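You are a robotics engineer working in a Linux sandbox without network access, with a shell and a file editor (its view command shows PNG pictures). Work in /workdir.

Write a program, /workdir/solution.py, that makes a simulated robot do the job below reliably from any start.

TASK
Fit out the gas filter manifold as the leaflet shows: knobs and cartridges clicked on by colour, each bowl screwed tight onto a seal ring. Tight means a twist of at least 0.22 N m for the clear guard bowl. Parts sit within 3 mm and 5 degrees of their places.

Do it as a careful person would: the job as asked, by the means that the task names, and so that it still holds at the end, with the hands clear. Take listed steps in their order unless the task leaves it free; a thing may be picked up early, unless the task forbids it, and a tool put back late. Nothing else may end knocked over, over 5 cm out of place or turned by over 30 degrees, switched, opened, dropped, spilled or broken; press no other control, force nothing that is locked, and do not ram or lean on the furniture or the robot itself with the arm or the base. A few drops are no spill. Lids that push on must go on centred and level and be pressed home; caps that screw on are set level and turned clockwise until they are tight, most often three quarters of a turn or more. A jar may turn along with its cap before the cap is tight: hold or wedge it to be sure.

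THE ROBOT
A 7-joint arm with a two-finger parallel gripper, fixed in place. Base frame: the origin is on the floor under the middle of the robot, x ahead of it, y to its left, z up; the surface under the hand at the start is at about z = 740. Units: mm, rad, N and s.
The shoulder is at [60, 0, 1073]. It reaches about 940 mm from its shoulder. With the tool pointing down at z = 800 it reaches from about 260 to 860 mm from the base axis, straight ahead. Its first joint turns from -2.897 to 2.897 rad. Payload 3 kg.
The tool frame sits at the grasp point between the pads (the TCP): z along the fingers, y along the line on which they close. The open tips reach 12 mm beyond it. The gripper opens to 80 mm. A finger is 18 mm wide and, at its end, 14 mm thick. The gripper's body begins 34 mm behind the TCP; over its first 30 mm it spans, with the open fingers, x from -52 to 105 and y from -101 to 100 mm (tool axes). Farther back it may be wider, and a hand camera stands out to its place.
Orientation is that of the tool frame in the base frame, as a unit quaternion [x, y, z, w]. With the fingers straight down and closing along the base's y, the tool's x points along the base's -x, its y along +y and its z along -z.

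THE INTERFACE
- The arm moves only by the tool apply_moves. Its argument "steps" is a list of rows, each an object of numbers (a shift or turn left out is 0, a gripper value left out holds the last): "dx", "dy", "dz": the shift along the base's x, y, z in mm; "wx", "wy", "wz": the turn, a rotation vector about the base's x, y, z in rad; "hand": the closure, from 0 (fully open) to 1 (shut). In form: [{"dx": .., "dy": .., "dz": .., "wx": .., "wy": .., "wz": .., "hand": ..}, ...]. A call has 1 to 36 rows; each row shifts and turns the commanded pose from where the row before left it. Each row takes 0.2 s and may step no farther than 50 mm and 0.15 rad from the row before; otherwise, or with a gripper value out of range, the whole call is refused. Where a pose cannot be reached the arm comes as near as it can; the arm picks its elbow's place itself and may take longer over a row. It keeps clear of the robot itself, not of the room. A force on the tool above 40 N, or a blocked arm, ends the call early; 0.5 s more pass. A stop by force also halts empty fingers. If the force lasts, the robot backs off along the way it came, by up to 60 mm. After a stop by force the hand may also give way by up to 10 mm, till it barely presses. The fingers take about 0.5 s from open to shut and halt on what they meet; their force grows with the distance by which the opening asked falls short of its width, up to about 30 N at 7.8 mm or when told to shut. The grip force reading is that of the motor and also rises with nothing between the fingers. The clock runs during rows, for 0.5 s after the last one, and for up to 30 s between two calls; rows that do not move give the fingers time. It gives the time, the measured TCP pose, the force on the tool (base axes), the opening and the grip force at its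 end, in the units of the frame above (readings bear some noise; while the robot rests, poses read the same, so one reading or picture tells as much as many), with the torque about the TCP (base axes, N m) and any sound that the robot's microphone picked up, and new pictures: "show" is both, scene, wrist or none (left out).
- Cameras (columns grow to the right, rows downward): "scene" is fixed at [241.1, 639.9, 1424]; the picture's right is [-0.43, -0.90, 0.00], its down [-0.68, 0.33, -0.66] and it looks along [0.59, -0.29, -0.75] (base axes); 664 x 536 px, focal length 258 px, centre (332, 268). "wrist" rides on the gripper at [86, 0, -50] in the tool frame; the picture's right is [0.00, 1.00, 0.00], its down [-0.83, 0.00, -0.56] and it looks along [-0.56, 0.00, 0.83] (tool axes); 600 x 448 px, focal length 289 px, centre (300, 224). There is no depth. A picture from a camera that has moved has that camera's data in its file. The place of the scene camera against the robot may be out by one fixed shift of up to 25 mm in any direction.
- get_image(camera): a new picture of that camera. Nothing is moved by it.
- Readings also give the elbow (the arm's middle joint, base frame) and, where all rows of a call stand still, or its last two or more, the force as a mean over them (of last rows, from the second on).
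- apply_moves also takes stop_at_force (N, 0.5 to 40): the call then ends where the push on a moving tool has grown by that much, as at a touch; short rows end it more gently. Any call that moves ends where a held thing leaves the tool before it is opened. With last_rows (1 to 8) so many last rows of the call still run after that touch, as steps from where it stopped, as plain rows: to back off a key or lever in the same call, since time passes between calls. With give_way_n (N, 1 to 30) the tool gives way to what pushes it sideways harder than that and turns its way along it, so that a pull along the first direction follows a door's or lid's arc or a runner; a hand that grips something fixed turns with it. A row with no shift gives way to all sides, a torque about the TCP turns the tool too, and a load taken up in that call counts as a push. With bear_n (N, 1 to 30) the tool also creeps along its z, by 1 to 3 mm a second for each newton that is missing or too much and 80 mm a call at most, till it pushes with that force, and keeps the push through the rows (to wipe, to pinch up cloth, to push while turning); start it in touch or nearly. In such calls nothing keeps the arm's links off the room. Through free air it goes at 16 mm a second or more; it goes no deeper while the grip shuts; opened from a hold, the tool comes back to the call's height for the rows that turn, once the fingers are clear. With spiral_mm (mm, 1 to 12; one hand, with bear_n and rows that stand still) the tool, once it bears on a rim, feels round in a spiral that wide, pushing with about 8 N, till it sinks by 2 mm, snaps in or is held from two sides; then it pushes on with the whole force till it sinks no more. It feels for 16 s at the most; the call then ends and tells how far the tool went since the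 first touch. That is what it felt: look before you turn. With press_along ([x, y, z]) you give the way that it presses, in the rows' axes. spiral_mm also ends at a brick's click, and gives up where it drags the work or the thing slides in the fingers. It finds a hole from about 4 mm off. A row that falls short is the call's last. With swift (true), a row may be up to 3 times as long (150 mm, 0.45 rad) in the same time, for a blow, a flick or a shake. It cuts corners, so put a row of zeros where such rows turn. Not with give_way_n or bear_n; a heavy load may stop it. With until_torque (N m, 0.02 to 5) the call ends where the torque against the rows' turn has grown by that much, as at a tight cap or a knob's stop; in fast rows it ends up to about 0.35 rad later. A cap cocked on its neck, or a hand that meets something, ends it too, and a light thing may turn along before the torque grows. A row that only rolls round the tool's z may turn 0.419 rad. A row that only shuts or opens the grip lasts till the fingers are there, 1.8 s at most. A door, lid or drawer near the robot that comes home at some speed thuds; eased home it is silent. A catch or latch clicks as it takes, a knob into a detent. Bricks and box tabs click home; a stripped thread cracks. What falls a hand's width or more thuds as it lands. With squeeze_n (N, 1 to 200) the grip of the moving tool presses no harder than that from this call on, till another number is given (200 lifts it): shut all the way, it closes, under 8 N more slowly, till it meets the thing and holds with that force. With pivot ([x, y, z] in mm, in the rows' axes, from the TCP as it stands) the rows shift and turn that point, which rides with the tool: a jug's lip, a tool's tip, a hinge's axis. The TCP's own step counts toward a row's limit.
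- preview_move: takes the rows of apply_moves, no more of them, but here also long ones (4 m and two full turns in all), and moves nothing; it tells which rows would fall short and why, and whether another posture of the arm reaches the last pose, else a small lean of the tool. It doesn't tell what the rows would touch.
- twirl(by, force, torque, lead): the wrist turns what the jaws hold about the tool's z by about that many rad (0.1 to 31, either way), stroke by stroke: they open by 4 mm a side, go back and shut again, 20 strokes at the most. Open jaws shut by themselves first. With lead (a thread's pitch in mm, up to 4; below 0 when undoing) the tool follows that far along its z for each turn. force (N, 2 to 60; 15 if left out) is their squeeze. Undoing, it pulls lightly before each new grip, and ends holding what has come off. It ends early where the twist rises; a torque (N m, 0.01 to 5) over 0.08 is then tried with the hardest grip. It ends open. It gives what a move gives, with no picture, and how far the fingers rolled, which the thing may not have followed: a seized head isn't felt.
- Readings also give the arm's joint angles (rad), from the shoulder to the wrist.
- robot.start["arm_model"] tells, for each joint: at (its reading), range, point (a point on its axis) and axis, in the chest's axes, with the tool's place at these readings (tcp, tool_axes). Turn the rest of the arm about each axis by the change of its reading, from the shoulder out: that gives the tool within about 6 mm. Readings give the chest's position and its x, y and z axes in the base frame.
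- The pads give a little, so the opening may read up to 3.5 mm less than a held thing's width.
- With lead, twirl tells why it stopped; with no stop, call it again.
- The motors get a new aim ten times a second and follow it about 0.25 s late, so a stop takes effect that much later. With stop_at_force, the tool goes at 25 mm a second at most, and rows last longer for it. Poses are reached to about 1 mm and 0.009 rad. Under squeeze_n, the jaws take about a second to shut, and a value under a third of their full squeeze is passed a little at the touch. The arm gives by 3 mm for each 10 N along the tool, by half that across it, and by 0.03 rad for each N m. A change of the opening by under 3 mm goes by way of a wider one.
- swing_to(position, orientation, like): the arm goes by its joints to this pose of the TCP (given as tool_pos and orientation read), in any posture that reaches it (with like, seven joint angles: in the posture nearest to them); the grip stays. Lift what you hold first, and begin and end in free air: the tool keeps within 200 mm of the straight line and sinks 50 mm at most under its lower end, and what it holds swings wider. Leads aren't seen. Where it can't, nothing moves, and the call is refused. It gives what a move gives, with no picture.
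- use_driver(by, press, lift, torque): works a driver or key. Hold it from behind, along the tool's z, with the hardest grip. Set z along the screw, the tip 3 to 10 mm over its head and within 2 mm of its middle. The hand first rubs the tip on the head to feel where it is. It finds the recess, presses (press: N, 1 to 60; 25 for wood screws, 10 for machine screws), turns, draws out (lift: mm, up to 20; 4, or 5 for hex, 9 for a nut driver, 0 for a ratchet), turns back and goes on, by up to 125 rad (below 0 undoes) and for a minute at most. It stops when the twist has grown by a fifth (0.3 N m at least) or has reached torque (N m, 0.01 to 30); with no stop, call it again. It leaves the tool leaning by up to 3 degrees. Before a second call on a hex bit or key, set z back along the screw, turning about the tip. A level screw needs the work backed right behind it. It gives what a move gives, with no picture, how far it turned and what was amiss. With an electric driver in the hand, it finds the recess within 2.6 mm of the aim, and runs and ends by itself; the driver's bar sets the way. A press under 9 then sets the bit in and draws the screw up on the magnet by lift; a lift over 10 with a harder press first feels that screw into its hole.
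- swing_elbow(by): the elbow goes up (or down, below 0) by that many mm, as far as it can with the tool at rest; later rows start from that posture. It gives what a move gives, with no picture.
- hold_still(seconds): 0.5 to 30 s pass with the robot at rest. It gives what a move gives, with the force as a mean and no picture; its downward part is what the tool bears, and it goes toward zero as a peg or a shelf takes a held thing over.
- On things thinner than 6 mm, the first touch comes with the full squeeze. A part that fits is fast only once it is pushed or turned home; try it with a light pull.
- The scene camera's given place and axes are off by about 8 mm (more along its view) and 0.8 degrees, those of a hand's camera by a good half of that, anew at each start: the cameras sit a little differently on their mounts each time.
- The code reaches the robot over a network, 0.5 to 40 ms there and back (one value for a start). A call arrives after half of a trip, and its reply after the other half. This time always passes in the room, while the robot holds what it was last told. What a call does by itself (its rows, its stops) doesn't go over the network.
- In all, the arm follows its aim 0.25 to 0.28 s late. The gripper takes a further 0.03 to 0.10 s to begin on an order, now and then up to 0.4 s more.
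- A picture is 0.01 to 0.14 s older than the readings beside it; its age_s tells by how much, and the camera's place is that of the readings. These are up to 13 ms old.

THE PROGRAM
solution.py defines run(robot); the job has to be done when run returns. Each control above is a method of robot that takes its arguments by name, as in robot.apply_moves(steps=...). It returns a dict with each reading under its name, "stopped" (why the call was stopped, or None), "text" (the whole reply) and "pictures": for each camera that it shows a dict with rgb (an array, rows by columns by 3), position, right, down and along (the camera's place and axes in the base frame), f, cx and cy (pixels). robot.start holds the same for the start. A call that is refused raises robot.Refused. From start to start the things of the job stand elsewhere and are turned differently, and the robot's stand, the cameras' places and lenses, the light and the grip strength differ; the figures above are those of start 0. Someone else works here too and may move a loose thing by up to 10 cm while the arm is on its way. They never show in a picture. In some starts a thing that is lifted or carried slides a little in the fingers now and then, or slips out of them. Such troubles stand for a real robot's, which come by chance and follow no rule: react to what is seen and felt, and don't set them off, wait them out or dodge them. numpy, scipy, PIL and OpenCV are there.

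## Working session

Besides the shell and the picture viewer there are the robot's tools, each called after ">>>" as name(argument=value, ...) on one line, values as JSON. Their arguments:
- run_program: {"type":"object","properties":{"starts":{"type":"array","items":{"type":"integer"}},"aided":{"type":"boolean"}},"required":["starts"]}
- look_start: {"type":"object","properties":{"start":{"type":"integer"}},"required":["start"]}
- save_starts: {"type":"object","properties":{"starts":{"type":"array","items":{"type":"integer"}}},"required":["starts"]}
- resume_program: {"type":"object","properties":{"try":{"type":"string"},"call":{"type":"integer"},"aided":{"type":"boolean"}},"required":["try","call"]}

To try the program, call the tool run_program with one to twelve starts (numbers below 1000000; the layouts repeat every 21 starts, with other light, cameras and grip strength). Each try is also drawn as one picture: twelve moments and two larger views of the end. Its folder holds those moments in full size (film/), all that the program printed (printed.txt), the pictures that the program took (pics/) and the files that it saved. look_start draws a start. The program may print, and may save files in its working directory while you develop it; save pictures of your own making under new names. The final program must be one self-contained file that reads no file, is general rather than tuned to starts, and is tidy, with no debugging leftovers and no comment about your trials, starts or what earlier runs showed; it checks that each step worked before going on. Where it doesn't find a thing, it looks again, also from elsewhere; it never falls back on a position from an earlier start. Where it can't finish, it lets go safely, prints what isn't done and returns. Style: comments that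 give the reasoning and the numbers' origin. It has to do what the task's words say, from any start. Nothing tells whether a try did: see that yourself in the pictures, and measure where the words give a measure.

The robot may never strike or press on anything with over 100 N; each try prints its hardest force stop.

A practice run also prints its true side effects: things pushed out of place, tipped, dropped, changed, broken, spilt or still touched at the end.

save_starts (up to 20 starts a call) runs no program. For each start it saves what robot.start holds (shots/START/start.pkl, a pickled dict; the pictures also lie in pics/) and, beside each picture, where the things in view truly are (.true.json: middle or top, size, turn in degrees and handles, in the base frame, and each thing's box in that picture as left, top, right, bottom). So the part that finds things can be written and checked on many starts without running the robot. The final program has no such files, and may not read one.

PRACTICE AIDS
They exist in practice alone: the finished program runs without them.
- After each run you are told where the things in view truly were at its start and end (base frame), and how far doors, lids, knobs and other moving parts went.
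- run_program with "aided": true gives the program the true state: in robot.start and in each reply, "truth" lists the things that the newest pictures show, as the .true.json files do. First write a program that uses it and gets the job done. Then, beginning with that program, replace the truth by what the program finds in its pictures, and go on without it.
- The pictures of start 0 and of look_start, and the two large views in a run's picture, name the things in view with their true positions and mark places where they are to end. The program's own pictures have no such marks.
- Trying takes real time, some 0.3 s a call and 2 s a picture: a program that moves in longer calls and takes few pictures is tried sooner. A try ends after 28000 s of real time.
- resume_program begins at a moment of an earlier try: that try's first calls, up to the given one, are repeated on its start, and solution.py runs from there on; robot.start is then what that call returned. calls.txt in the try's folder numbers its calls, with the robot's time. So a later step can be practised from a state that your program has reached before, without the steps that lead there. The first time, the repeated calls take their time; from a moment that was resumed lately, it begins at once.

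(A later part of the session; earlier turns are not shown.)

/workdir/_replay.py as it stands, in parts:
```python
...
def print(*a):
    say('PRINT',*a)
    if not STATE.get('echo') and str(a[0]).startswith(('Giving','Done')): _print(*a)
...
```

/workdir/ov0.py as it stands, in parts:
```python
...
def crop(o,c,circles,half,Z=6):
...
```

```bash
cd /workdir && ls && cmp solution.py v/solution_024.py && wc -l solution.py && ls runs | tail -15 && cat runs/024_start133/printed.txt | tail -60
```

```text
__pycache__
_all.py
_replay.py
_replay2.py
base0.py
base1.py
both.sh
build.sh
cal.pkl
cal0.py
cal1.pkl
calls.py
col.py
crop2.py
crops.py
data.py
dev_spy.py
dev_survey.py
held.py
insp.py
lay.py
lib.py
m2.py
mk_held.py
mk_hunts.py
mk_hunts2.py
mk_samples.py
mk_scenes.py
mont.py
ov0.py
ov1.py
ov2.py
ov3.py
pics
replay.py
replay2.py
runs
sheet.py
shots
show_truth.py
snap.py
solution.py
src
start0
sub.py
t1.py
t_106.py
t_108.py
t_113.py
t_cal.py
t_carry.py
t_dim.py
t_drops.py
t_flip.py
t_ghost.py
t_ghost2.py
t_ghost3.py
t_ground.py
t_h2.py
t_held.py
t_hold.py
t_hold2.py
t_hold3.py
t_hold4.py
t_insp.py
t_insp2.py
t_insp3.py
t_insp4.py
t_insp5.py
t_insp6.py
t_insp7.py
t_inv.py
t_k48.py
t_like.py
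t_map.py
t_moved.py
t_p2.py
t_parts.py
t_plan.py
t_rep.py
t_ring.py
t_row.py
t_seat.py
t_seed.py
t_show.py
t_slide.py
t_tp.py
t_v.py
t_w.py
t_x.py
v
x_hang.py
x_ring.py
x_tight.py
1677 solution.py
023_start123
023_start124
023_start125
024_start126
024_start127
024_start128
024_start129
024_start130
024_start131
024_start132
024_start133
024_start134
024_start135
024_start136
024_start137
Trying again: the arm was stopped on its way (stopped in row 18: the held thing left the tool; the commanded pose is now the measured one).
Trying again: the orange knob is not in the fingers.
Trying again: the orange knob has gone askew in the fingers.
Trying again: the arm was stopped on its way (stopped in row 15: the held thing left the tool; the commanded pose is now the measured one).
Trying again: the bowl is not in the fingers.
Trying again: no bowl can be gripped.
Trying again: no bowl can be gripped.
Trying again: no bowl can be gripped.
Trying again: no bowl can be gripped.
Trying again: no bowl can be gripped.
Trying again: no bowl can be gripped.
Trying again: no bowl can be gripped.
Trying again: no bowl can be gripped.
Trying again: no bowl can be gripped.
Trying again: no bowl can be gripped.
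Trying again: no bowl can be gripped.
Trying again: no bowl can be gripped.
Trying again: no bowl can be gripped.
Trying again: no bowl can be gripped.
Trying again: no bowl can be gripped.
Trying again: no bowl can be gripped.
Trying again: no bowl can be gripped.
Trying again: no bowl can be gripped.
Trying again: no bowl can be gripped.
Trying again: no bowl can be gripped.
Giving up: the tries at the bowls are used up.
Not done: the bowl at the blue station.
```

View /workdir/runs/024_start133/film.png

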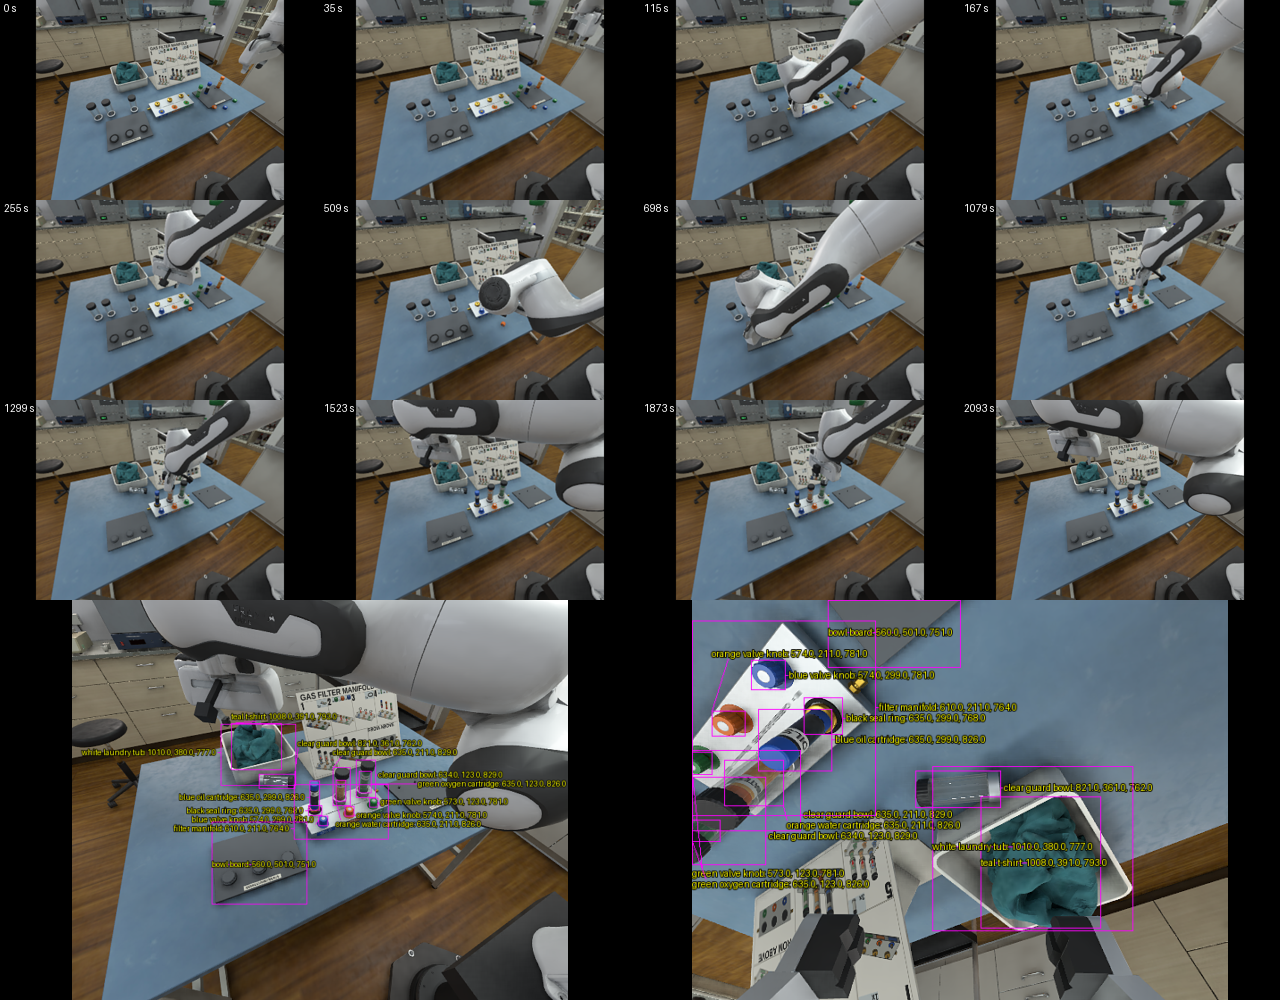

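```bash
cd /workdir && ls runs/024_start137 runs/024_start137/film | head -40 && wc -l src/*
```

```text
runs/024_start137:
calls.txt
film
film.png
pics
printed.txt
solution.py

runs/024_start137/film:
00_0s.png
01_35s.png
02_88s.png
03_134s.png
04_192s.png
05_316s.png
06_395s.png
07_550s.png
08_763s.png
09_1062s.png
10_1185s.png
11_1362s.png
   73 src/1_base.py
  192 src/2_arm.py
  148 src/3_view.py
  218 src/4_shapes.py
  175 src/5_find.py
  195 src/6_scene.py
  211 src/7_hand.py
  465 src/8_job.py
 1677 total
```

```bash
cd /workdir && python3 -c "
from PIL import Image, ImageDraw
for name, ss in (('a',range(126,132)),('b',range(132,138))):
    M=Image.new('RGB',(1650,1000))
    for i,s in enumerate(ss):
        import glob
        f=sorted(glob.glob(f'runs/024_start{s}/film/*.png'))[-1]
        im=Image.open(f).convert('RGB')
        if i==0: print(im.size)
        w,h=im.size
        c=im.crop((int(w*.15),int(h*.12),int(w*.9),int(h*.85))).resize((550,500),Image.LANCZOS)
        ImageDraw.Draw(c).text((5,5),str(s),fill='yellow')
        M.paste(c,((i%3)*550,(i//3)*500))
    M.save(f'/tmp/end_{name}.png')
"
```

```text
(640, 400)
(640, 400)
```

```bash
cd /workdir && cat src/1_base.py src/2_arm.py
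```

```text
"""Fits out the gas filter manifold in the leaflet's order: knobs, seal rings, cartridges, bowls.

The hand camera calibrates itself on the manifold and finds each part by its outline. A part that
stands goes straight to its seat; one that lies is first stood up on the table. Each step is checked
by sight, force or sound, and a part that is not where it should be is looked for again.

Units are mm, rad and N. A pose is a position p with a rotation matrix R, in the base frame.
"""

import cv2
import numpy as np
from scipy import ndimage
from scipy.linalg import block_diag
from scipy.spatial.transform import Rotation

UP = np.array([0.0, 0.0, 1.0])
DOWN = np.diag([-1.0, 1.0, -1.0])  # fingers down, hand camera on the robot's side
TABLE = 740.0                      # the table top, as the task gives it


class Trouble(Exception):
    """A step did not work; the caller looks again or gives the step up."""


def norm(v):
    return np.linalg.norm(v, axis=-1)


def unit(v):
    v = np.asarray(v, float)
    return v / np.maximum(norm(v), 1e-9)[..., None]


def turn(rotvec):
    return Rotation.from_rotvec(rotvec).as_matrix()


def rotvec(matrix):
    return Rotation.from_matrix(matrix).as_rotvec()


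def yawed(angle):
    return turn(np.multiply.outer(angle, UP))


def angle_between(a, b):
    return np.arctan2(norm(np.cross(a, b)), np.sum(a * b, -1))


def swing(a, b):
    """Rotation vector of the shortest turn from direction a to direction b."""
    return unit(np.cross(a, b)) * angle_between(a, b)[..., None]


def frame_along(axes):
    """Frames with these z axes and a level y axis."""
    y = yawed(np.arctan2(axes[..., 1], axes[..., 0]))[..., 1]
    return np.stack([np.cross(y, axes), y, axes], -1)


def ramp(x, low, high):
    return np.clip((x - low) / (high - low), 0, 1)


def grid(*axes):
    return np.stack(np.meshgrid(*axes, indexing="ij"), -1).reshape(-1, len(axes))


def span(low, high, step):
    """Even steps from low to high, both included, none longer than step."""
    return np.linspace(low, high, int(np.ceil((high - low) / step)) + 1)


# ---------------------------------------------------------------------------
# The arm
# ---------------------------------------------------------------------------

class Kinematics:
    """The arm's own model, for judging many tool poses without moving."""

    def __init__(self, start):
        model = start["arm_model"]
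        origin, axes = np.array(start["chest position"]), np.array(start["chest axes"])
        self.zero = np.array(model["at"])
        self.low, self.high = np.array(model["range"]).T
        self.points = origin + np.array(model["point"]) @ axes
        self.axes = unit(np.array(model["axis"]) @ axes)
        self.tcp = origin + np.array(model["tcp"]) @ axes
        self.tool = (np.array(model["tool_axes"]) @ axes).T
        self.shoulder = self.points[0]

    def forward(self, q):
        """Joint points, joint axes, TCP and tool axes for rows of joint angles."""
        R, t = np.tile(np.eye(3), (len(q), 1, 1)), np.zeros((len(q), 3))
        points, axes = [], []
        for point, axis, angle in zip(self.points, self.axes, (q - self.zero).T):
            points.append(R @ point + t)
            axes.append(R @ axis)
            R = R @ turn(np.outer(angle, axis))
            t = points[-1] - R @ point
        return np.stack(points, 1), np.stack(axes, 1), R @ self.tcp + t, R @ self.tool

    def polar(self, p, R):
        """A pose as (bearing, radius, height, lean x, lean y, roll) about the shoulder.

        Paths that are straight in these keep the arm's shape and never wind the last
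        joint past its ends; the roll is unwrapped about the middle of that joint's range.
        """
        offset = p - self.shoulder
        bearing = np.arctan2(offset[..., 1], offset[..., 0])
        local = yawed(-bearing) @ R
        lean = swing(-UP, local[..., 2])
        level = turn(-lean) @ local
        middle = -(self.low[6] + self.high[6]) / 2
        roll = np.arctan2(-level[..., 0, 1], level[..., 1, 1])
        roll = (roll - middle + np.pi) % (2 * np.pi) - np.pi + middle
        return np.stack([bearing, norm(offset[..., :2]), p[..., 2], lean[..., 0], lean[..., 1], roll], -1)

    def pose(self, polar):
        bearing, radius, height, lean_x, lean_y, roll = np.moveaxis(polar, -1, 0)
        p = np.stack([self.shoulder[0] + radius * np.cos(bearing),
                      self.shoulder[1] + radius * np.sin(bearing), height], -1)
        lean = turn(np.stack([lean_x, lean_y, 0 * roll], -1))
        return p, yawed(bearing) @ lean @ yawed(roll) @ DOWN

    def solve(self, p, R):
        """Elbow-up joint angles for rows of poses, and the strain of each (inf: out of reach)."""
        polar = self.polar(p, R)
        q = np.tile([0, 0.4, 0, 2.0, 0, 0.8, 0], (len(p), 1))
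        q[:, 0], q[:, 6] = polar[:, 0], -polar[:, 5]
        for _ in range(30):
            points, axes, tcp, tool = self.forward(q)
            # 300 mm weigh as much as one radian, about the length of a link.
            miss = np.c_[(p - tcp) / 300, rotvec(R @ tool.transpose(0, 2, 1))]
            J = np.concatenate([np.cross(axes, tcp[:, None] - points) / 300, axes], 2)
            inverse = J @ np.linalg.inv(J.transpose(0, 2, 1) @ J + 1e-3 * np.eye(6))
            relax = -q * [0, 0, 0.3, 0, 0.1, 0, 0]  # spare freedom keeps the arm in one plane
            rest = miss - np.einsum("nji,nj->ni", J, relax)
            step = relax + np.einsum("nji,ni->nj", inverse, rest)
            q = q + step / np.maximum(1, np.abs(step).max(1) / 0.35)[:, None]
            q[:, 3] = np.maximum(q[:, 3], 0.6)  # the elbow is straight at 0.47
            q = np.clip(q, self.low + 0.12, self.high - 0.12)
        room = np.minimum(q - self.low, self.high - q).min(1)
        # With joint 6 near zero the hand lines up with the forearm, and joint 5 may flip.
        strain = (ramp(q[:, 5], 0.4, -0.1) + ramp(q[:, 3], 1.0, 0.6)
                  + ramp(np.abs(q[:, 4]), 0.9, 1.7) + ramp(room, 0.45, 0.12))
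        reached = (norm(miss) < 0.006) & (q[:, 5] > -0.15) & (np.abs(q[:, 4]) < 1.8)
        return q, np.where(reached, strain, np.inf)


class Arm:
    """Sends moves, and keeps track of the commanded and the measured pose."""

    def __init__(self, robot):
        self.robot = robot
        self.model = Kinematics(robot.start)
        self.note(robot.start)
        self.take_aim()

    def note(self, reply):
        self.reply = reply
        self.p = np.array(reply["tool_pos"], float)
        self.R = Rotation.from_quat(reply["orientation"]).as_matrix()
        self.width = reply["gripper_width"]
        self.force = np.array(reply.get("mean force", reply["contact_force"]), float)
        self.heard = str(reply.get("heard", ""))
        return reply

    @property
    def tips(self):
        """Height of the fingers' lowest point."""
        return min((self.p + grid(*zip(*box)) @ self.R.T)[:, 2].min() for box in finger_boxes(self.width))

    def take_aim(self):
        """After a stop the robot commands the pose that it measures."""
        self.aim_p, self.aim_R = self.p.copy(), self.R.copy()

    def rows(self, poses):
        p, R, rows = self.aim_p, self.aim_R, []
        for next_p, next_R in poses:
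            values = np.r_[next_p - p, rotvec(next_R @ R.T)]
            rows.append(dict(zip(("dx", "dy", "dz", "wx", "wy", "wz"), map(float, values))))
            p, R = next_p, next_R
        return rows

    def follow(self, poses, **options):
        """Runs through the poses, a row each. Returns why it stopped early, or None."""
        heard = ""
        for first in range(0, len(poses), 36):
            piece = poses[first:first + 36]
            self.note(self.robot.apply_moves(steps=self.rows(piece), **options))
            self.heard = heard = heard + self.heard
            if self.reply["stopped"]:
                self.take_aim()
                return self.reply["stopped"]
            self.aim_p, self.aim_R = piece[-1]
        return None

    def line(self, p, R=None, step=30.0, rest=0, **options):
        """Straight to a pose in rows of at most step mm, then so many rows at rest."""
        R = self.aim_R if R is None else R
        shift, twist = p - self.aim_p, rotvec(R @ self.aim_R.T)
        count = int(max(1, np.ceil(norm(shift) / step), np.ceil(norm(twist) / min(0.12, step / 100))))
        poses = [(self.aim_p + shift * s, turn(twist * s) @ self.aim_R) for s in np.arange(1, count + 1) / count]
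        return self.follow(poses + poses[-1:] * rest, **options)

    def shift(self, by, **options):
        return self.line(self.aim_p + by, **options)

    def align(self, R):
        if norm(rotvec(R @ self.aim_R.T)) > 0.01:
            self.line(self.aim_p, R)

    def settle(self, target, within, point=np.zeros(3)):
        """Joint friction leaves the tool up to 3 mm off: aims beside a target till a point of the tool is on it.

        The 0.01 rad that it leaves in the axes stay; turning by so little only shakes the joints.
        """
        for _ in range(6):
            miss = target - self.p - self.R @ point
            if norm(miss * [1, 1, 0.4]) < within or self.shift(0.8 * miss, step=3, rest=1, stop_at_force=8):
                return

    def jaws(self, opening):
        self.note(self.robot.apply_moves(steps=[{"hand": float(np.clip(1 - opening / 80, 0, 1))}]))
        if self.reply["stopped"]:
            self.take_aim()

    def twirl(self, by, **options):
        """Turns what the jaws hold along a thread. Returns how far, and why it stopped."""
        self.note(self.robot.twirl(by=float(by), **options))
        self.take_aim()
        return abs(self.reply.get("fingers rolled", 0)), self.reply["stopped"] or ""

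    def sweep(self, path, step=40.0):
        """Straight up to a path in polar form and along it. Returns False, unmoved, if it is out of reach."""
        p, R = self.model.pose(path)
        cost = np.maximum(norm(np.diff(p, axis=0)) / step, norm(rotvec(R[1:] @ R[:-1].transpose(0, 2, 1))) / 0.13)
        done = np.r_[0, np.cumsum(cost + 1e-6)]
        rows = np.stack([np.interp(span(0, done[-1], 1), done, column) for column in path.T], 1)
        poses = list(zip(*self.model.pose(rows)))
        stride = int(np.ceil(len(poses) / 35))
        if "would fall short" in self.robot.preview_move(steps=self.rows(poses[:-1:stride] + poses[-1:])):
            return False
        stopped = (norm(poses[0][0] - self.aim_p) > 2 and self.line(*poses[0], step)) or self.follow(poses[1:])
        if stopped:
            raise Trouble(f"the arm was stopped on its way ({stopped})")
        # The robot's own choice of elbow drifts sideways over many moves, till poses fall out of reach.
        if abs(self.reply["joint angles"][2] - self.model.solve(self.p[None], self.R[None])[0][0, 2]) > 0.4:
            self.shift(40 * UP)
            self.swing_to(self.aim_p, self.aim_R)
            self.line(*poses[-1])
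        return True

    def swing_to(self, p, R):
        """By the joints into the elbow-up posture; only for free air."""
        q, _ = self.model.solve(p[None], R[None])
        try:
            self.note(self.robot.swing_to(position=p.tolist(), like=q[0].tolist(),
                                          orientation=Rotation.from_matrix(R).as_quat().tolist()))
        except self.robot.Refused as refusal:
            raise Trouble(f"the arm cannot get there ({refusal})")
        self.take_aim()
```

```bash
cd /workdir && cat src/7_hand.py
```

```text
# ---------------------------------------------------------------------------
# Choosing grips and places that keep the hand clear
# ---------------------------------------------------------------------------

GAP = 6.5     # between an open finger and the part: twice what eye and arm may be out together
HOVER = 110   # from this far above its goal the camera has the goal in the middle of the picture
CRUISE = TABLE + 160  # over the tallest thing that may have been moved: a bowl on the manifold, at 149
SPINS = yawed(np.arange(24) * np.pi / 12)

# Where the pads take a part, the best first: heights along its axis, and how far beyond
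# the TCP that point lies. The tips end 12.3 beyond it, so 11.7 picks a ring off the table.
HOLDS = {"knob": ((8.5, 12, 5), (6.5, 9)), "ring": ((2,), (8.3, 9.5, 11.7)),
         "cartridge": ((82, 47, 20), (3, 7)), "bowl": ((108, 60, 30), (2, 6))}


def box_skin(low, high, step):
    points = grid(*(span(a, b, step) for a, b in zip(low, high)))
    return points[((points == low) | (points == high)).any(1)]


# Palm, its back, a plug, the camera with its bracket and the last link, as the
# scene camera shows them. Each is taken 4 mm larger, since it swings wider than the tips.
BODY = np.concatenate([box_skin(np.subtract(low, 4), np.add(high, 4), 11) for low, high in (
    ((-24, -102, -50), (24, 102, -34)), ((-32, -104, -100), (32, 104, -50)), ((-53, -22, -70), (-20, 22, -43)),
    ((70, -20, -90), (97, 20, -45)), ((25, -20, -90), (114, 20, -55)), ((-50, -95, -170), (50, 50, -100)))])
WRIST = 50 * unit(box_skin((-1, -1, -1), (1, 1, 1), 0.7))


def hand_skin(opening):
    return np.concatenate([BODY, *(box_skin(low, high, 4) for low, high in finger_boxes(opening))])


def opening_for(shape):
    return 2 * (shape.radius + GAP)


def grips_for(shape):
    """The ways to hold a part, as its poses in the tool frame, with a cost for each.

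    The pads close square to the axis; the fingers may lie at any slant to it. The steps are finer
    about 50 degrees: those slants alone both lift a lying part off the table and stand it up.
    """
    grips, costs = [], []
    heights, depths = HOLDS[shape.kind]
    for slant, height, depth in grid(np.radians([*range(-165, 181, 15), -52.5, 52.5]), heights, depths):
        R = turn([0, slant, 0]) @ DOWN
        grip = Thing(shape, depth * UP - height * R[:, 2], R)
        if not grip.covers(BODY, 0).any() and (shape.kind != "ring" or abs(slant) < 0.3):
            lever = abs(height - shape.length / 2) * abs(np.sin(slant))  # lets the weight twist it in the pads
            grips.append(grip)
            costs.append(lever / 80 + 0.1 * (depth - depths[0]) + 0.1 * (height != heights[0]))
    return grips, np.array(costs)


class Planner:
    """Judges hand poses against a height map of everything but the part being handled.

    The hand always comes and goes straight up, so a pose that is clear has a clear way too.
    """

    def __init__(self, scene, model, part=None):
        self.scene, self.model, self.plan, self.part = scene, model, scene.plan, part
        self.heights = np.maximum(scene.relief([scene.manifold, *scene.boards, *scene.others(part)]), scene.heaps)
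        # Sideways room: 2 mm is needed and 6 is welcome; 14 is kept while carrying, and 30 in fast moves.
        self.widened = {room: cv2.dilate(self.heights, self.plan.disc(room)) for room in (2, 6, 14, 30)}

    def depths(self, skin, p, R, room):
        """How deep each point of a skin lies in the widened map, for rows of poses."""
        points = p[:, None] + skin @ R.transpose(0, 2, 1)
        return self.widened[room][self.plan.cells(points)] - points[..., 2]

    def wrist_depth(self, q):
        joints = self.model.forward(q)[0]
        balls = np.stack([(joints[:, 3] + 2 * joints[:, 5]) / 3, joints[:, 5], joints[:, 6]], 1)
        points = (balls[:, :, None] + WRIST).reshape(len(q), -1, 3)
        return (self.widened[30][self.plan.cells(points)] - points[..., 2]).max(1) + 25

    def profile(self, corners, skin, room, floor=TABLE):
        """The path through corners in polar form, raised in one hump till the skin has that room all round."""
        path = np.concatenate([np.linspace(a, b, 60) for a, b in zip(corners, corners[1:])])
        p, R = self.model.pose(path)
        rise = np.max([self.depths(skin, p, R, room).max(1) + room, self.wrist_depth(self.model.solve(p, R)[0]),
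                       floor - p[:, 2] - (R[:, 2] @ skin.T).min(1)], 0)
        z = ndimage.maximum_filter1d(p[:, 2] + np.maximum(rise, 0), 5, mode="nearest")
        path[:, 2] = np.minimum(np.maximum.accumulate(z), np.maximum.accumulate(z[::-1])[::-1])
        return path

    def ways(self, start, goal, skin):
        """Yields paths, the best first; with the arm drawn in only where it does not reach the direct one.

        An empty hand cruises high if it can. A part is carried low, round its neighbours
        rather than over them, so that it would neither fall far nor off the table.
        """
        first, last = self.model.polar(*start), self.model.polar(*goal)
        drawn_in = [[end[0], 500, max(end[2], TABLE + 200), 0, 0, end[5]] for end in (first, last)]
        if self.part:
            asides = start[0] + 120 * SPINS[::2, 0]  # a little over half the palm's width
            asides = asides[distance_to(~self.scene.table, self.plan)[self.plan.cells(asides)] > 100]
            routes = [(first, last)] + [(first, self.model.polar(p, start[1]), last) for p in asides]
            yield from sorted((self.profile(route, skin, 14) for route in routes), key=self.carrying_cost)[:4]
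        for floor in (TABLE,) if self.part else (CRUISE, TABLE):
            for route in ((first, last), (first, *drawn_in, last)):
                yield self.profile(route, skin, 30, floor)

    def carrying_cost(self, path):
        """The mean height, with 25 mm of way counted as one more, and a strained arm as many."""
        p, R = self.model.pose(path)
        strain = np.minimum(self.model.solve(p[::6], R[::6])[1], 3)
        return p[:, 2].mean() + norm(np.diff(p[:, :2], axis=0)).sum() / 25 + 30 * strain.max()

    def judge(self, p, R, drop):
        """Cost of rows of hand poses. drop: how far above its pose the fingers may be stopped."""
        skin = hand_skin(opening_for(self.part.shape))
        sunk = self.depths(skin, p, R, 2).max(1)
        cost, free = np.full(len(p), np.inf), sunk < drop
        if free.any():
            p, R = p[free], R[free]
            q, strain = self.model.solve(p, R)
            crowded = sum(np.sqrt(np.sum(self.depths(skin, p, R, room) > 3, 1)) for room in (6, 14))
            cost[free] = (strain + self.model.solve(p + HOVER * UP, R)[1] + np.where(self.wrist_depth(q) > 0, np.inf, 0)
                          + crowded / 10 + 0.1 * np.maximum(sunk[free] + 2 - max(drop, 0), 0)
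                          + 2 * (1 + R[:, 2, 2]) + 3 * np.abs(R[:, 2, 1]) + 0.1 * np.abs(q[:, 6]))
            for failed_p, failed_R in self.scene.failures:
                cost[free] += 2 * ((norm(p - failed_p) < 15) & (norm(rotvec(R @ failed_R.T)) < 0.4))
        return cost

    def reach(self, grips, p, R, drop):
        """For each grip (rows) and each pose of the part (columns): the least cost, and the tool's axes for it."""
        grip_p, grip_R = np.array([grip.p for grip in grips]), np.array([grip.R.T for grip in grips])
        tool_R = (R[:, None] @ SPINS) @ grip_R[:, None, None]
        tool_p = p[:, None] - np.einsum("gksij,gj->gksi", tool_R, grip_p)
        # At 1 rad of lean the palm has come lower than the tips; the pads close about level.
        tried = np.argwhere((tool_R[..., 2, 2] < -np.cos(1.0)) & (np.abs(tool_R[..., 2, 1]) < 0.27))
        cost = np.full(tool_p.shape[:3], np.inf)
        for first in range(0, len(tried), 400):
            some = tuple(tried[first:first + 400].T)
            cost[some] = self.judge(tool_p[some], tool_R[some], drop)
        best = cost.argmin(2)[..., None, None, None]
        return cost.min(2), np.take_along_axis(tool_R, best, 2)[:, :, 0]

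    def spots(self):
        """Up to three roomy places on the bare table, half way out, where the arm is nimblest."""
        room = distance_to((self.heights > TABLE) | ~self.scene.bare, self.plan)
        points = self.plan.points(np.indices(room.shape).transpose(1, 2, 0))
        radius = norm(points - self.model.shoulder[:2])
        merit = np.minimum(room, 110) - 0.25 * np.abs(radius - 500) - 0.12 * norm(points - self.scene.manifold.p[:2])
        merit[(room < self.part.shape.length / 2 + 25) | (radius > 700)] = -np.inf
        spots = []
        while len(spots) < 3 and np.isfinite(merit.max()):
            spots.append(np.r_[points[np.unravel_index(merit.argmax(), merit.shape)], TABLE])
            merit[norm(points - spots[-1][:2]) < 70] = -np.inf
        return np.reshape(spots, (-1, 3))

    def rests(self, spots, tilt):
        """Poses of the part on the spots, tipped by that angle toward each of twelve sides."""
        shape = self.part.shape
        axes = np.tile(SPINS[::2 if tilt else 24] @ [np.sin(tilt), 0, np.cos(tilt)], (len(spots), 1))
        p = np.repeat(spots, 12 if tilt else 1, 0) - shape.length / 2 * axes
        p[:, 2] += TABLE - lowest(shape, p, axes)
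        return p, frame_along(axes)

    def stands(self, grips, spots):
        """Poses, costs and tool axes for standing the part up. A knob is so squat that it may be let go tipped."""
        tilts = (0, 0.3, 0.55) if self.part.shape.kind == "knob" else (0,)
        p, R = map(np.concatenate, zip(*(self.rests(spots, tilt) for tilt in tilts)))
        cost, tool = self.reach(grips, p, R, 5)
        return p, R, cost + 4 * angle_between(R[:, :, 2], UP), tool

    def goals(self, grips, seat):
        """Yields where the part can go, the best first: a name, its poses, and costs and tool axes by grip."""
        if seat:
            cost, tool = self.reach(grips, seat.p[None], seat.R[None], 3)
            slant = np.array([[angle_between(grip.axis, -UP)] for grip in grips])
            yield "seat", seat.p[None], seat.R[None], cost + 4 * slant, tool
        spots = self.spots()
        yield "stand", *self.stands(grips, spots)
        if self.part.shape.kind == "ring":
            return
        # Last, it is laid so that the next grip can stand it up. From head down the hand may not turn
        # it all the way, and lets it go 0.3 rad short, to fall flat; or first takes it to where there is room.
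        flat = self.rests(spots, np.pi / 2)
        next_grips = [grip for grip in grips_for(self.part.shape)[0] if angle_between(grip.axis, -UP) < 1.4]
        onward = self.stands(next_grips, spots[:1])[2].min(1, initial=np.inf, keepdims=True)
        onward = (self.reach(next_grips, *flat, -0.8)[0] + onward).min(0)
        for poses in (flat, self.rests(spots, np.pi / 2 + 0.3), self.rests(spots, np.pi)):
            cost, tool = self.reach(grips, *poses, 3)
            yield "lay", *poses, cost + onward, tool

    def choose_grip(self, seat):
        """The grip and the tool's axes that bring the part furthest toward its seat, or None."""
        part = self.part
        grips, costs = grips_for(part.shape)
        cost, tool = self.reach(grips, part.p[None], frame_along(part.axis)[None], -0.8)
        costs, possible = costs + cost[:, 0], np.flatnonzero(np.isfinite(cost[:, 0]))
        if len(possible):
            for *_, onward, _ in self.goals([grips[k] for k in possible], seat if part.standing else None):
                total = costs[possible] + onward.min(1, initial=np.inf)
                if np.isfinite(total.min()):
                    best = possible[total.argmin()]
                    return grips[best], tool[best, 0]
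        return None

    def choose_goal(self, grip, seat):
        """For the grip as it is: the goal's name, the part's pose there and the tool's axes."""
        for name, p, R, cost, tool in self.goals([grip], seat):
            if np.isfinite(cost).any():
                best = cost[0].argmin()
                return name, Thing(grip.shape, p[best], R[best]), tool[0, best]
        raise Trouble(f"there is no place to put the {self.part}")
```

```bash
cd /workdir && sed -n 1,240p src/8_job.py
```

```text
# ---------------------------------------------------------------------------
# The job
# ---------------------------------------------------------------------------

# Headings (from the shoulder's line of sight), slants and distances of the camera.
CALIBRATION = ((0, 0.55, 330), (1.2, 0.55, 290), (1.2, 0.2, 290), (-1.2, 0.2, 290), (-1.2, 0.55, 290))
WIDE = ((-1.1, 0.55, 370), (0, 0.7, 380), (0, 0.25, 370), (1.1, 0.55, 370))
CLOSE = ((-1.3, 0.6, 230), (0, 0.75, 230), (0, 0.2, 230), (1.3, 0.6, 230))
TIGHT = 0.3  # N m: the task's 0.22 with room for the error of the reading
PITCH = 2.0  # how far a bowl sinks in one turn


class Job:
    def __init__(self, robot):
        self.robot, self.arm = robot, Arm(robot)
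        self.random = np.random.default_rng(0)
        self.mount = np.zeros(6)
        self.scene = None
        self.hunts_left = 0           # searches of the whole table that may still end in vain
        self.part = self.grip = None  # the part in the hand, and its pose in the tool frame
        picture = robot.start["pictures"]["wrist"]
        self.eye = (picture["position"] - self.arm.p) @ self.arm.R
        self.sight = np.array(picture["along"]) @ self.arm.R

    # Moving and looking

    def planner(self, part):
        return Planner(self.scene, self.arm.model, part)

    def travel(self, p, R):
        """To a pose, or to as near above it as leaves room all round."""
        arm, skin, step = self.arm, hand_skin(self.arm.width), 40
        if self.part:  # gently, as one carries small things near a table's edge
            skin, step = np.r_[skin, self.grip.skin(8)], 14
        ways = self.planner(self.part).ways((arm.aim_p, arm.aim_R), (p, R), skin)
        if not any(arm.sweep(path, step) for path in ways):
            raise Trouble("the arm finds no way there")

    def lower(self, by):
        """Straight down among things. A touch sends the hand back up, to see what has changed."""
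        arm = self.arm
        if by > 0 and arm.shift(-by * UP, step=5, stop_at_force=5):
            self.check_grip()
            self.scene.failures.append((arm.p, arm.R))
            if self.part:
                self.part.misses += 1
            arm.shift(20 * UP, step=5)
            self.hunt(arm.p)
            raise Trouble("the hand touched something on its way down")

    def look(self):
        """A picture from the hand. It also shows whether a held part has shifted."""
        arm, part, grip = self.arm, self.part, self.grip
        arm.shift(np.zeros(3), show="wrist")  # a row at rest, since a picture is older than the readings
        view = View(arm.reply["pictures"]["wrist"], arm, self.mount)
        if part:
            if search_hold(grip, arm, view):
                part.standing = False  # such a hold is too unsure for a seat: the part is stood up and taken anew
            part.p, part.R = arm.p + arm.R @ grip.p, arm.R @ grip.R
            view.in_front.append(part.skin(8))
            view.remount(self.mount)
        return view

    def look_round(self, target, vantages):
        """Pictures of a point from several sides; flatter ones where the arm does not reach over it."""
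        model, views = self.arm.model, []
        bearing = model.polar(target, DOWN)[0]
        for heading, slant, distance in vantages:
            tips = np.arctan2(-self.sight[0], self.sight[2]) - slant - span(0, 0.9, 0.1)
            R = yawed(bearing + heading) @ turn(np.outer(tips, [0, 1, 0])) @ DOWN
            p = target - R @ (self.eye + distance * self.sight)
            for easy in np.flatnonzero(model.solve(p, R)[1] < 1)[:1]:
                try:
                    self.travel(p[easy], R[easy])
                    views.append(self.look())
                except Trouble as trouble:
                    print(f"One view is left out: {trouble}.")
        return views

    # Finding

    def find_manifold(self):
        """Pans over the table till the manifold shows; seen from five sides it also calibrates the camera."""
        arm = self.arm
        for bearing in (None, 0.5, 1.0, -0.5, 0, -1.0, 1.5, -1.5):
            if bearing is not None:  # at a height that clears the leaflet
                path = np.linspace(arm.model.polar(arm.aim_p, arm.aim_R), [bearing, 480, 0, 0, 0, 0], 40)
                path[:, 2] = TABLE + 320
                arm.sweep(path)
            value, found = search_manifold(self.look(), self.random)
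            if value < 0.45:  # other things reach 0.3
                continue
            found.p[2] = TABLE
            self.scene = self.scene or Scene(found, self.random)
            self.scene.manifold = found
            self.scene.move_fitted()
            views = self.look_round(found.at(0, 0, DECK), CALIBRATION)
            if len(views) > 2 and fit(found, views, leeway([20, 20, 0], [0, 0, 0.05]), self.scene.parts,
                                      reaches=(12, 9, 6, 4, 3, 2, 2, 2), mount=self.mount).min() > 0.45:
                self.scene.move_fitted()
                return views
        raise Trouble("the manifold is not to be found")

    def survey(self):
        """Maps the table: the parts lie about the boards on either side of the manifold."""
        views = self.find_manifold()
        for side in (-1, 1):
            views += self.look_round(self.scene.manifold.at(20, 330 * side, 60), WIDE[::-side])
        self.scene.map_table(views)
        for shape, count in self.missing():
            self.scene.find_parts(shape, count, views)

    def missing(self):
        """Shapes of which parts are not accounted for, and how many; the plainest to see first."""
        needed = [(make(colour), 1) for make in (cartridge, knob) for colour in STATIONS] + [(ring(), 3), (bowl(), 3)]
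        known = [(part.shape.kind, part.shape.colour) for part in self.scene.parts]
        counts = [(shape, count - known.count((shape.kind, shape.colour))) for shape, count in needed]
        return [(shape, count) for shape, count in counts if count > 0]

    def hunt(self, near):
        """Checks the loose parts about a point and looks for missing ones: there first, then all over the table."""
        scene, near = self.scene, np.r_[near[:2], TABLE + 30]
        places = sorted((scene.manifold.at(x, y, 30) for x in (-150, 80) for y in (-450, -150, 150, 450)),
                        key=lambda place: norm(place - near)) if self.hunts_left else []
        views = []
        for place, vantages in [(near, CLOSE), (near, WIDE[::-1]), *((place, WIDE) for place in places)]:
            views = views[-4:] + self.look_round(place, vantages)
            for part in scene.loose():
                seeing = nearest_views(part.middle, views)
                nearby = part is not self.part and len(seeing) > 1 and norm(part.middle - place) < 220
                if nearby and scene.likeness(part, seeing) < 0.35:
                    scene.parts.remove(part)
            known = len(scene.parts)
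            for shape, count in self.missing() if len(views) > 2 else []:
                scene.find_parts(shape, count, views)
            for part in scene.parts[known:]:
                part.views = views if place is near and norm(part.middle - near) < 130 else []
            if not self.missing():
                return
        self.hunts_left = max(self.hunts_left - 1, 0)

    def find_again(self, part):
        """Forgets where a part was thought to be, and looks for it from there."""
        self.scene.parts.remove(part)
        self.hunt(part.middle)

    def measure_manifold(self, views):
        """It stands loose, so it is measured anew before and after each part goes on."""
        scene, stand, others = self.scene, self.scene.manifold, self.scene.others(self.part)
        if sum(stand.outline(view, others)[2].sum() for view in views) < 15:
            return  # a slanted hand may get only a glimpse of one edge, which would mislead
        fits = []
        for reaches in ((3, 2, 2), (10, 7, 5, 3, 2, 2)):  # the wide search alone may take shadows for edges
            moved = Thing(stand.shape, stand.p, stand.R)
            share = fit(moved, views, leeway([3, 3, 0], [0, 0, 0.02]), others, reaches=reaches).max()
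            fits.append((share, moved))
        share, moved = max(fits, key=lambda pair: pair[0])
        if share < 0.35:
            self.find_manifold()
            raise Trouble("the manifold was not where it had been")
        scene.manifold = moved
        scene.move_fitted()

    # Picking up

    def next_move(self, kind):
        """The part to take next, with its grip: one in the way, else one that is due; else a neighbour of these."""
        scene, shoulder = self.scene, self.arm.model.shoulder
        due = sorted((part for part in scene.loose() if part.shape.kind == kind),
                     key=lambda part: (not part.standing, norm(part.p - shoulder)))
        for wanted in ([part for part in scene.loose() if scene.in_the_way(part)], due):
            gaps = {other: min(norm(other.middle - part.middle) for part in wanted)
                    for other in scene.loose() if wanted and other not in wanted}
            neighbours = [other for other in gaps if gaps[other] < 170]  # within the sweep of the palm and the camera
            neighbours.sort(key=lambda other: gaps[other] - other.middle[2])  # the near and the tall hinder most
            for part in wanted + neighbours:
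                if not part.standing and not part.views:  # which way up it lies shows only from near by
                    self.find_again(part)
                    return None
                choice = self.planner(part).choose_grip(self.seat_for(part, kind))
                if choice:
                    return part, *choice
        for part in due[:1]:
            self.find_again(part)
        raise Trouble(f"no {kind} can be gripped" if due else f"a {kind} is not to be found")

    def seat_for(self, part, kind):
        """The part as it would sit on the manifold; None if its turn has not come or something lies there."""
        scene = self.scene
        for colour, place in scene.free_seats(part.shape.kind).items():
            if part.shape.kind == kind and part.shape.colour in (colour, None):
                seat = Thing(part.shape, scene.manifold.at(*place), scene.manifold.R, place)
                column = seat.p + np.outer(span(0, 100, 5), UP)
                strays = [other for other in scene.loose() if other is not part]
                if not any(other.covers(column, part.shape.radius + 3).any() for other in strays):
                    return seat
        return None

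    def approach(self, part, grip, R):
        """Brings the open fingers round a part, making sure on the way that it is still there."""
        arm, scene = self.arm, self.scene
        self.travel(part.p - R @ grip.p + HOVER * UP, R)
        arm.jaws(opening_for(part.shape))
        views = list(part.views)
        for last in (False, True):
            views.append(self.look())
            scene.refine(part, views)
            if scene.likeness(part, views[-1:]) < 0.4:
                self.find_again(part)
                raise Trouble(f"the {part} was not where it had been")
            if not last and scene.seems_reversed(part, views[-1:]):
                part.p, part.R, part.standing = part.at(0, 0, part.shape.length), part.R @ DOWN, False
                part.views = views
                raise Trouble(f"the {part} is the other way round")
            R = turn(swing(R @ grip.axis, part.axis)) @ R
            p = part.p - R @ grip.p
            arm.align(R)
            arm.settle(np.r_[p[:2], arm.p[2]], 0.8 if last else 2.0)
            if not last:
                self.lower(arm.p[2] - p[2] - 45)  # at 45 the tips are still above the part
        if not arm.shift((p[2] - arm.p[2]) * UP, step=4, stop_at_force=4):
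            arm.settle(p, 0.8)
        elif arm.p[2] > p[2] + 3:
            scene.failures.append((p, R))
            arm.shift(20 * UP, step=5)
            self.find_again(part)
            raise Trouble(f"the fingers met something at the {part}")

    def pick(self, part, grip, R):
        arm = self.arm
        self.approach(part, grip, R)
        # The pads will bring the part into the plane between them.
        axis = unit(part.axis @ arm.R * [1, 0, 1])
        axes = np.c_[np.cross([0, 1, 0], axis), [0, 1, 0], axis]
        self.part, self.grip = part, Thing(part.shape, (part.p - arm.p) @ arm.R * [1, 0, 1], axes)
        arm.jaws(0)
        self.check_grip()
        start = arm.aim_p
        if arm.shift(15 * UP, step=3, rest=3, stop_at_force=12) or arm.force[2] < -3:  # no part weighs over 1 N
            self.check_grip()
```

```bash
cd /workdir && sed -n 241,470p src/8_job.py
```

```text
            self.scene.failures.append((start, R))
            arm.line(start, step=3, stop_at_force=12)
            self.let_go()
            self.find_again(part)
            raise Trouble(f"the {part} is caught")

    def check_grip(self):
        """The opening reads up to 3.5 mm less than the width held, and a bowl is 5 thinner than its collar."""
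        part = self.part
        if part and not -10 < self.arm.width - 2 * part.shape.radius < 2.5:
            self.let_go()
            self.find_again(part)
            raise Trouble(f"the {part} is not in the fingers")

    def let_go(self):
        arm, part = self.arm, self.part
        part.p, part.R, part.views = arm.p + arm.R @ self.grip.p, arm.R @ self.grip.R, []
        self.part = self.grip = None
        arm.jaws(opening_for(part.shape))

    # Putting down

    def put(self, kind):
        """Takes the held part to its seat, or else to a free spot from where the next grip can."""
        arm, part, grip = self.arm, self.part, self.grip
        seat = self.seat_for(part, kind) if part.standing and part.misses < 2 else None
        name, goal, R = self.planner(part).choose_goal(grip, seat)
        goal, entry = (seat, SEATS[kind][2]) if name == "seat" else (goal, 0)
        self.travel(goal.p - R @ grip.p + (entry + 35) * UP, R)
        views = []
        for last in (False, True):
            self.check_grip()
            views.append(self.look())
            if (goal is seat and not part.standing) or angle_between(part.axis, goal.axis) > 0.1:
                raise Trouble(f"the {part} has gone askew in the fingers")
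            if goal is seat:
                self.measure_manifold(views)
                seat.p = self.scene.manifold.at(*seat.seat)
            if not last:
                arm.settle(np.r_[goal.p[:2], part.p[2]], 1.5, grip.p)
                self.lower(part.p[2] - goal.p[2] - entry - 14)
        if goal is seat:
            arm.settle(seat.p + (entry + 5) * UP, 0.45, grip.p)
            self.seat_part(seat)
        else:
            self.set_down(name)

    def set_down(self, name):
        arm, part = self.arm, self.part
        arm.shift(-min(28, arm.tips - TABLE - 1.5) * UP, step=1.2, stop_at_force=2.5)
        self.check_grip()
        self.let_go()
        part.standing = name == "stand"
        if part.standing:
            part.p, part.R = np.r_[part.middle[:2], TABLE], np.eye(3)
        else:  # should it have to be laid down once more, then in another way
            self.scene.failures.append((arm.p, arm.R))
        arm.shift(45 * UP, step=8)
        if part.misses > 1:  # it may be the wrong way up
            self.find_again(part)

    # Fitting

    def above(self, seat):
        """How far the held part still is from its seat."""
        return (self.arm.p + self.arm.R @ self.grip.p - seat.p)[2]

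    def press(self, seat, force, step=1.0):
        """Down till the part bears with that force. It aims well past home: the arm gives 0.3 mm for each newton."""
        self.arm.shift(-(self.above(seat) + 0.3 * force + 10) * UP, step=step, stop_at_force=force)
        self.check_grip()
        return self.arm.heard

    def feel(self):
        """From a rim, feels round for the hole."""
        self.arm.shift(np.zeros(3), bear_n=9, spiral_mm=4, press_along=[0, 0, -1])
        self.arm.take_aim()
        self.check_grip()
        return self.arm.heard

    def click_on(self, seat):
        """A knob snaps at 2 N and a cartridge at 10. Unheard, a part is tried with a light pull."""
        force = {"knob": 6, "cartridge": 15}[seat.shape.kind]
        if "snap" in self.press(seat, force, 0.8) or "snap" in self.feel() or "snap" in self.press(seat, force, 0.8):
            return True
        resists = self.above(seat) < 3 and self.arm.shift(6 * UP, step=0.3, stop_at_force=3.5)
        return bool(resists) and self.above(seat) < 4

    def work_on(self, seat):
        """A ring has 0.6 mm of play, and swings in the pads where it catches: it is worked on in small circles."""
        arm, entry = self.arm, SEATS["ring"][2]
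        rows = np.arange(32)
        for radius in (1.5, 2.2, 2.8):
            top = arm.aim_p + (entry + 3 - self.above(seat)) * UP
            helix = top + yawed(rows * np.pi / 4)[:, 0] * radius - np.outer(rows * 0.35, UP)
            arm.line(top, step=3)
            if not arm.follow([(p, arm.aim_R) for p in helix], stop_at_force=16):
                arm.line(np.r_[top[:2], arm.aim_p[2]])
            self.press(seat, 7)
            if arm.tips < seat.p[2] + 1.5 or self.above(seat) < 2.5:  # caught on one side, it stays 6 mm high
                arm.shift(1.2 * UP)  # the tips are not to scrape the deck as they open
                return True
        return False

    def set_on(self, seat):
        """A bowl comes to rest on its thread 6 mm short of home, but on top of the boss at 8."""
        self.press(seat, 4)
        if self.above(seat) > SHORT + 1.2:
            self.feel()
        return self.above(seat) < SHORT + 4

    def seat_part(self, seat):
        arm, part = self.arm, self.part
        kind = part.shape.kind
        if not {"ring": self.work_on, "bowl": self.set_on}.get(kind, self.click_on)(seat):
            part.misses += 1
            arm.shift(20 * UP, step=3, stop_at_force=15)
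            raise Trouble(f"the {part} did not go onto its seat")
        self.let_go()
        if kind == "bowl":
            self.screw(part, seat)
        part.seat = seat.seat
        self.scene.move_fitted()
        arm.shift(50 * UP, step=8)

    def screw(self, part, seat):
        """Turns a bowl that rests on its thread till it is tight. The hand takes it anew, square on the thread."""
        arm = self.arm
        grip = Thing(part.shape, 110 * UP, DOWN)
        part.p, part.R = seat.p + SHORT * UP, seat.R
        if angle_between(arm.R[:, 2], -UP) > 0.05 or arm.p[2] < part.at(0, 0, 100)[2]:
            R = self.planner(part).reach([grip], part.p[None], part.R[None], 0)[1][0, 0]
            arm.shift(45 * UP, step=8)
            self.travel(part.at(0, 0, 155), R)
            self.measure_manifold([self.look()])
            part.p = self.scene.manifold.at(*seat.seat) + SHORT * UP
            arm.settle(np.r_[part.p[:2], arm.p[2]], 0.8)
            self.lower(arm.p[2] - part.at(0, 0, 110)[2])
        arm.settle(part.at(0, 0, 110), 0.4)
        turned = 0
        for _ in range(4):
            rolled, why = arm.twirl(12, force=25, torque=TIGHT, lead=PITCH)
            turned += rolled
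            if "torque" in why and turned * PITCH / (2 * np.pi) > SHORT - 1.5:
                return
            if why and "torque" not in why:
                break
        arm.twirl(-min(turned + 2, 31), force=25, lead=-PITCH)  # it is cocked, or the thread has not taken
        arm.jaws(opening_for(part.shape))
        arm.shift(45 * UP, step=8)
        self.find_again(part)
        raise Trouble(f"the {part} did not come tight on its ring")

    def inspect(self):
        """Looks over the uppermost part on each stem and port. One that is not home counts as loose again."""
        scene = self.scene
        fitted = [part for kind in SEATS for part in scene.parts if part.seat and part.shape.kind == kind]
        if not fitted:
            return
        views = self.look_round(scene.manifold.at(0, 0, 60), CLOSE)
        if len(views) < 3:
            raise Trouble("the manifold cannot be seen from all sides")
        self.measure_manifold(views)
        for part in {part.seat[:2]: part for part in fitted}.values():
            if not scene.is_home(part, views):
                self.find_again(part)
                raise Trouble(f"the {part} does not sit right")

    # The whole

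    def fit_all(self, kinds):
        """Takes up parts and puts them down till every seat of these kinds is filled, the earlier kinds first."""
        self.hunts_left, upset = 3, False
        for _ in range(24):  # a part may take three moves, and its neighbours some more
            try:
                self.check_grip()
                due = [kind for kind in kinds if self.scene.free_seats(kind)]
                if not self.part and (upset or not due):  # a mishap may have undone what was fitted
                    self.inspect()
                    upset = False
                    if not due:
                        return
                if not self.part:
                    if self.missing() and self.hunts_left:
                        self.hunt(self.scene.manifold.p)
                    move = self.next_move(due[0])
                    if not move:
                        continue
                    self.pick(*move)
                self.put(due[0] if due else None)
            except (Trouble, self.robot.Refused) as trouble:
                print(f"Trying again: {trouble}.")
                upset = True
        raise Trouble(f"the tries at the {kinds[-1]}s are used up")

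    def give_up(self):
        """Puts down what the hand holds: on a free spot if there is one, else where it is."""
        if self.part:
            self.part.misses = 0
            try:
                self.put(None)
            except (Trouble, self.robot.Refused):
                if self.part:
                    self.arm.shift(-max(self.arm.p[2] - TABLE, 0) * UP, step=3, stop_at_force=3)
                    self.let_go()
        for kind in SEATS:
            for colour in self.scene.free_seats(kind) if self.scene else STATIONS:
                print(f"Not done: the {kind} at the {colour} station.")

    def run(self):
        arm = self.arm
        try:
            arm.line(np.r_[arm.p[:2], max(arm.p[2], TABLE + 300)])
            self.survey()
            for step in range(len(SEATS)):
                self.fit_all(list(SEATS)[:step + 1])
            print("Done: all knobs, rings, cartridges and bowls are fitted.")
        except (Trouble, self.robot.Refused) as trouble:
            print(f"Giving up: {trouble}.")
            self.give_up()
        arm.shift(60 * UP, step=10)


def run(robot):
    Job(robot).run()
```

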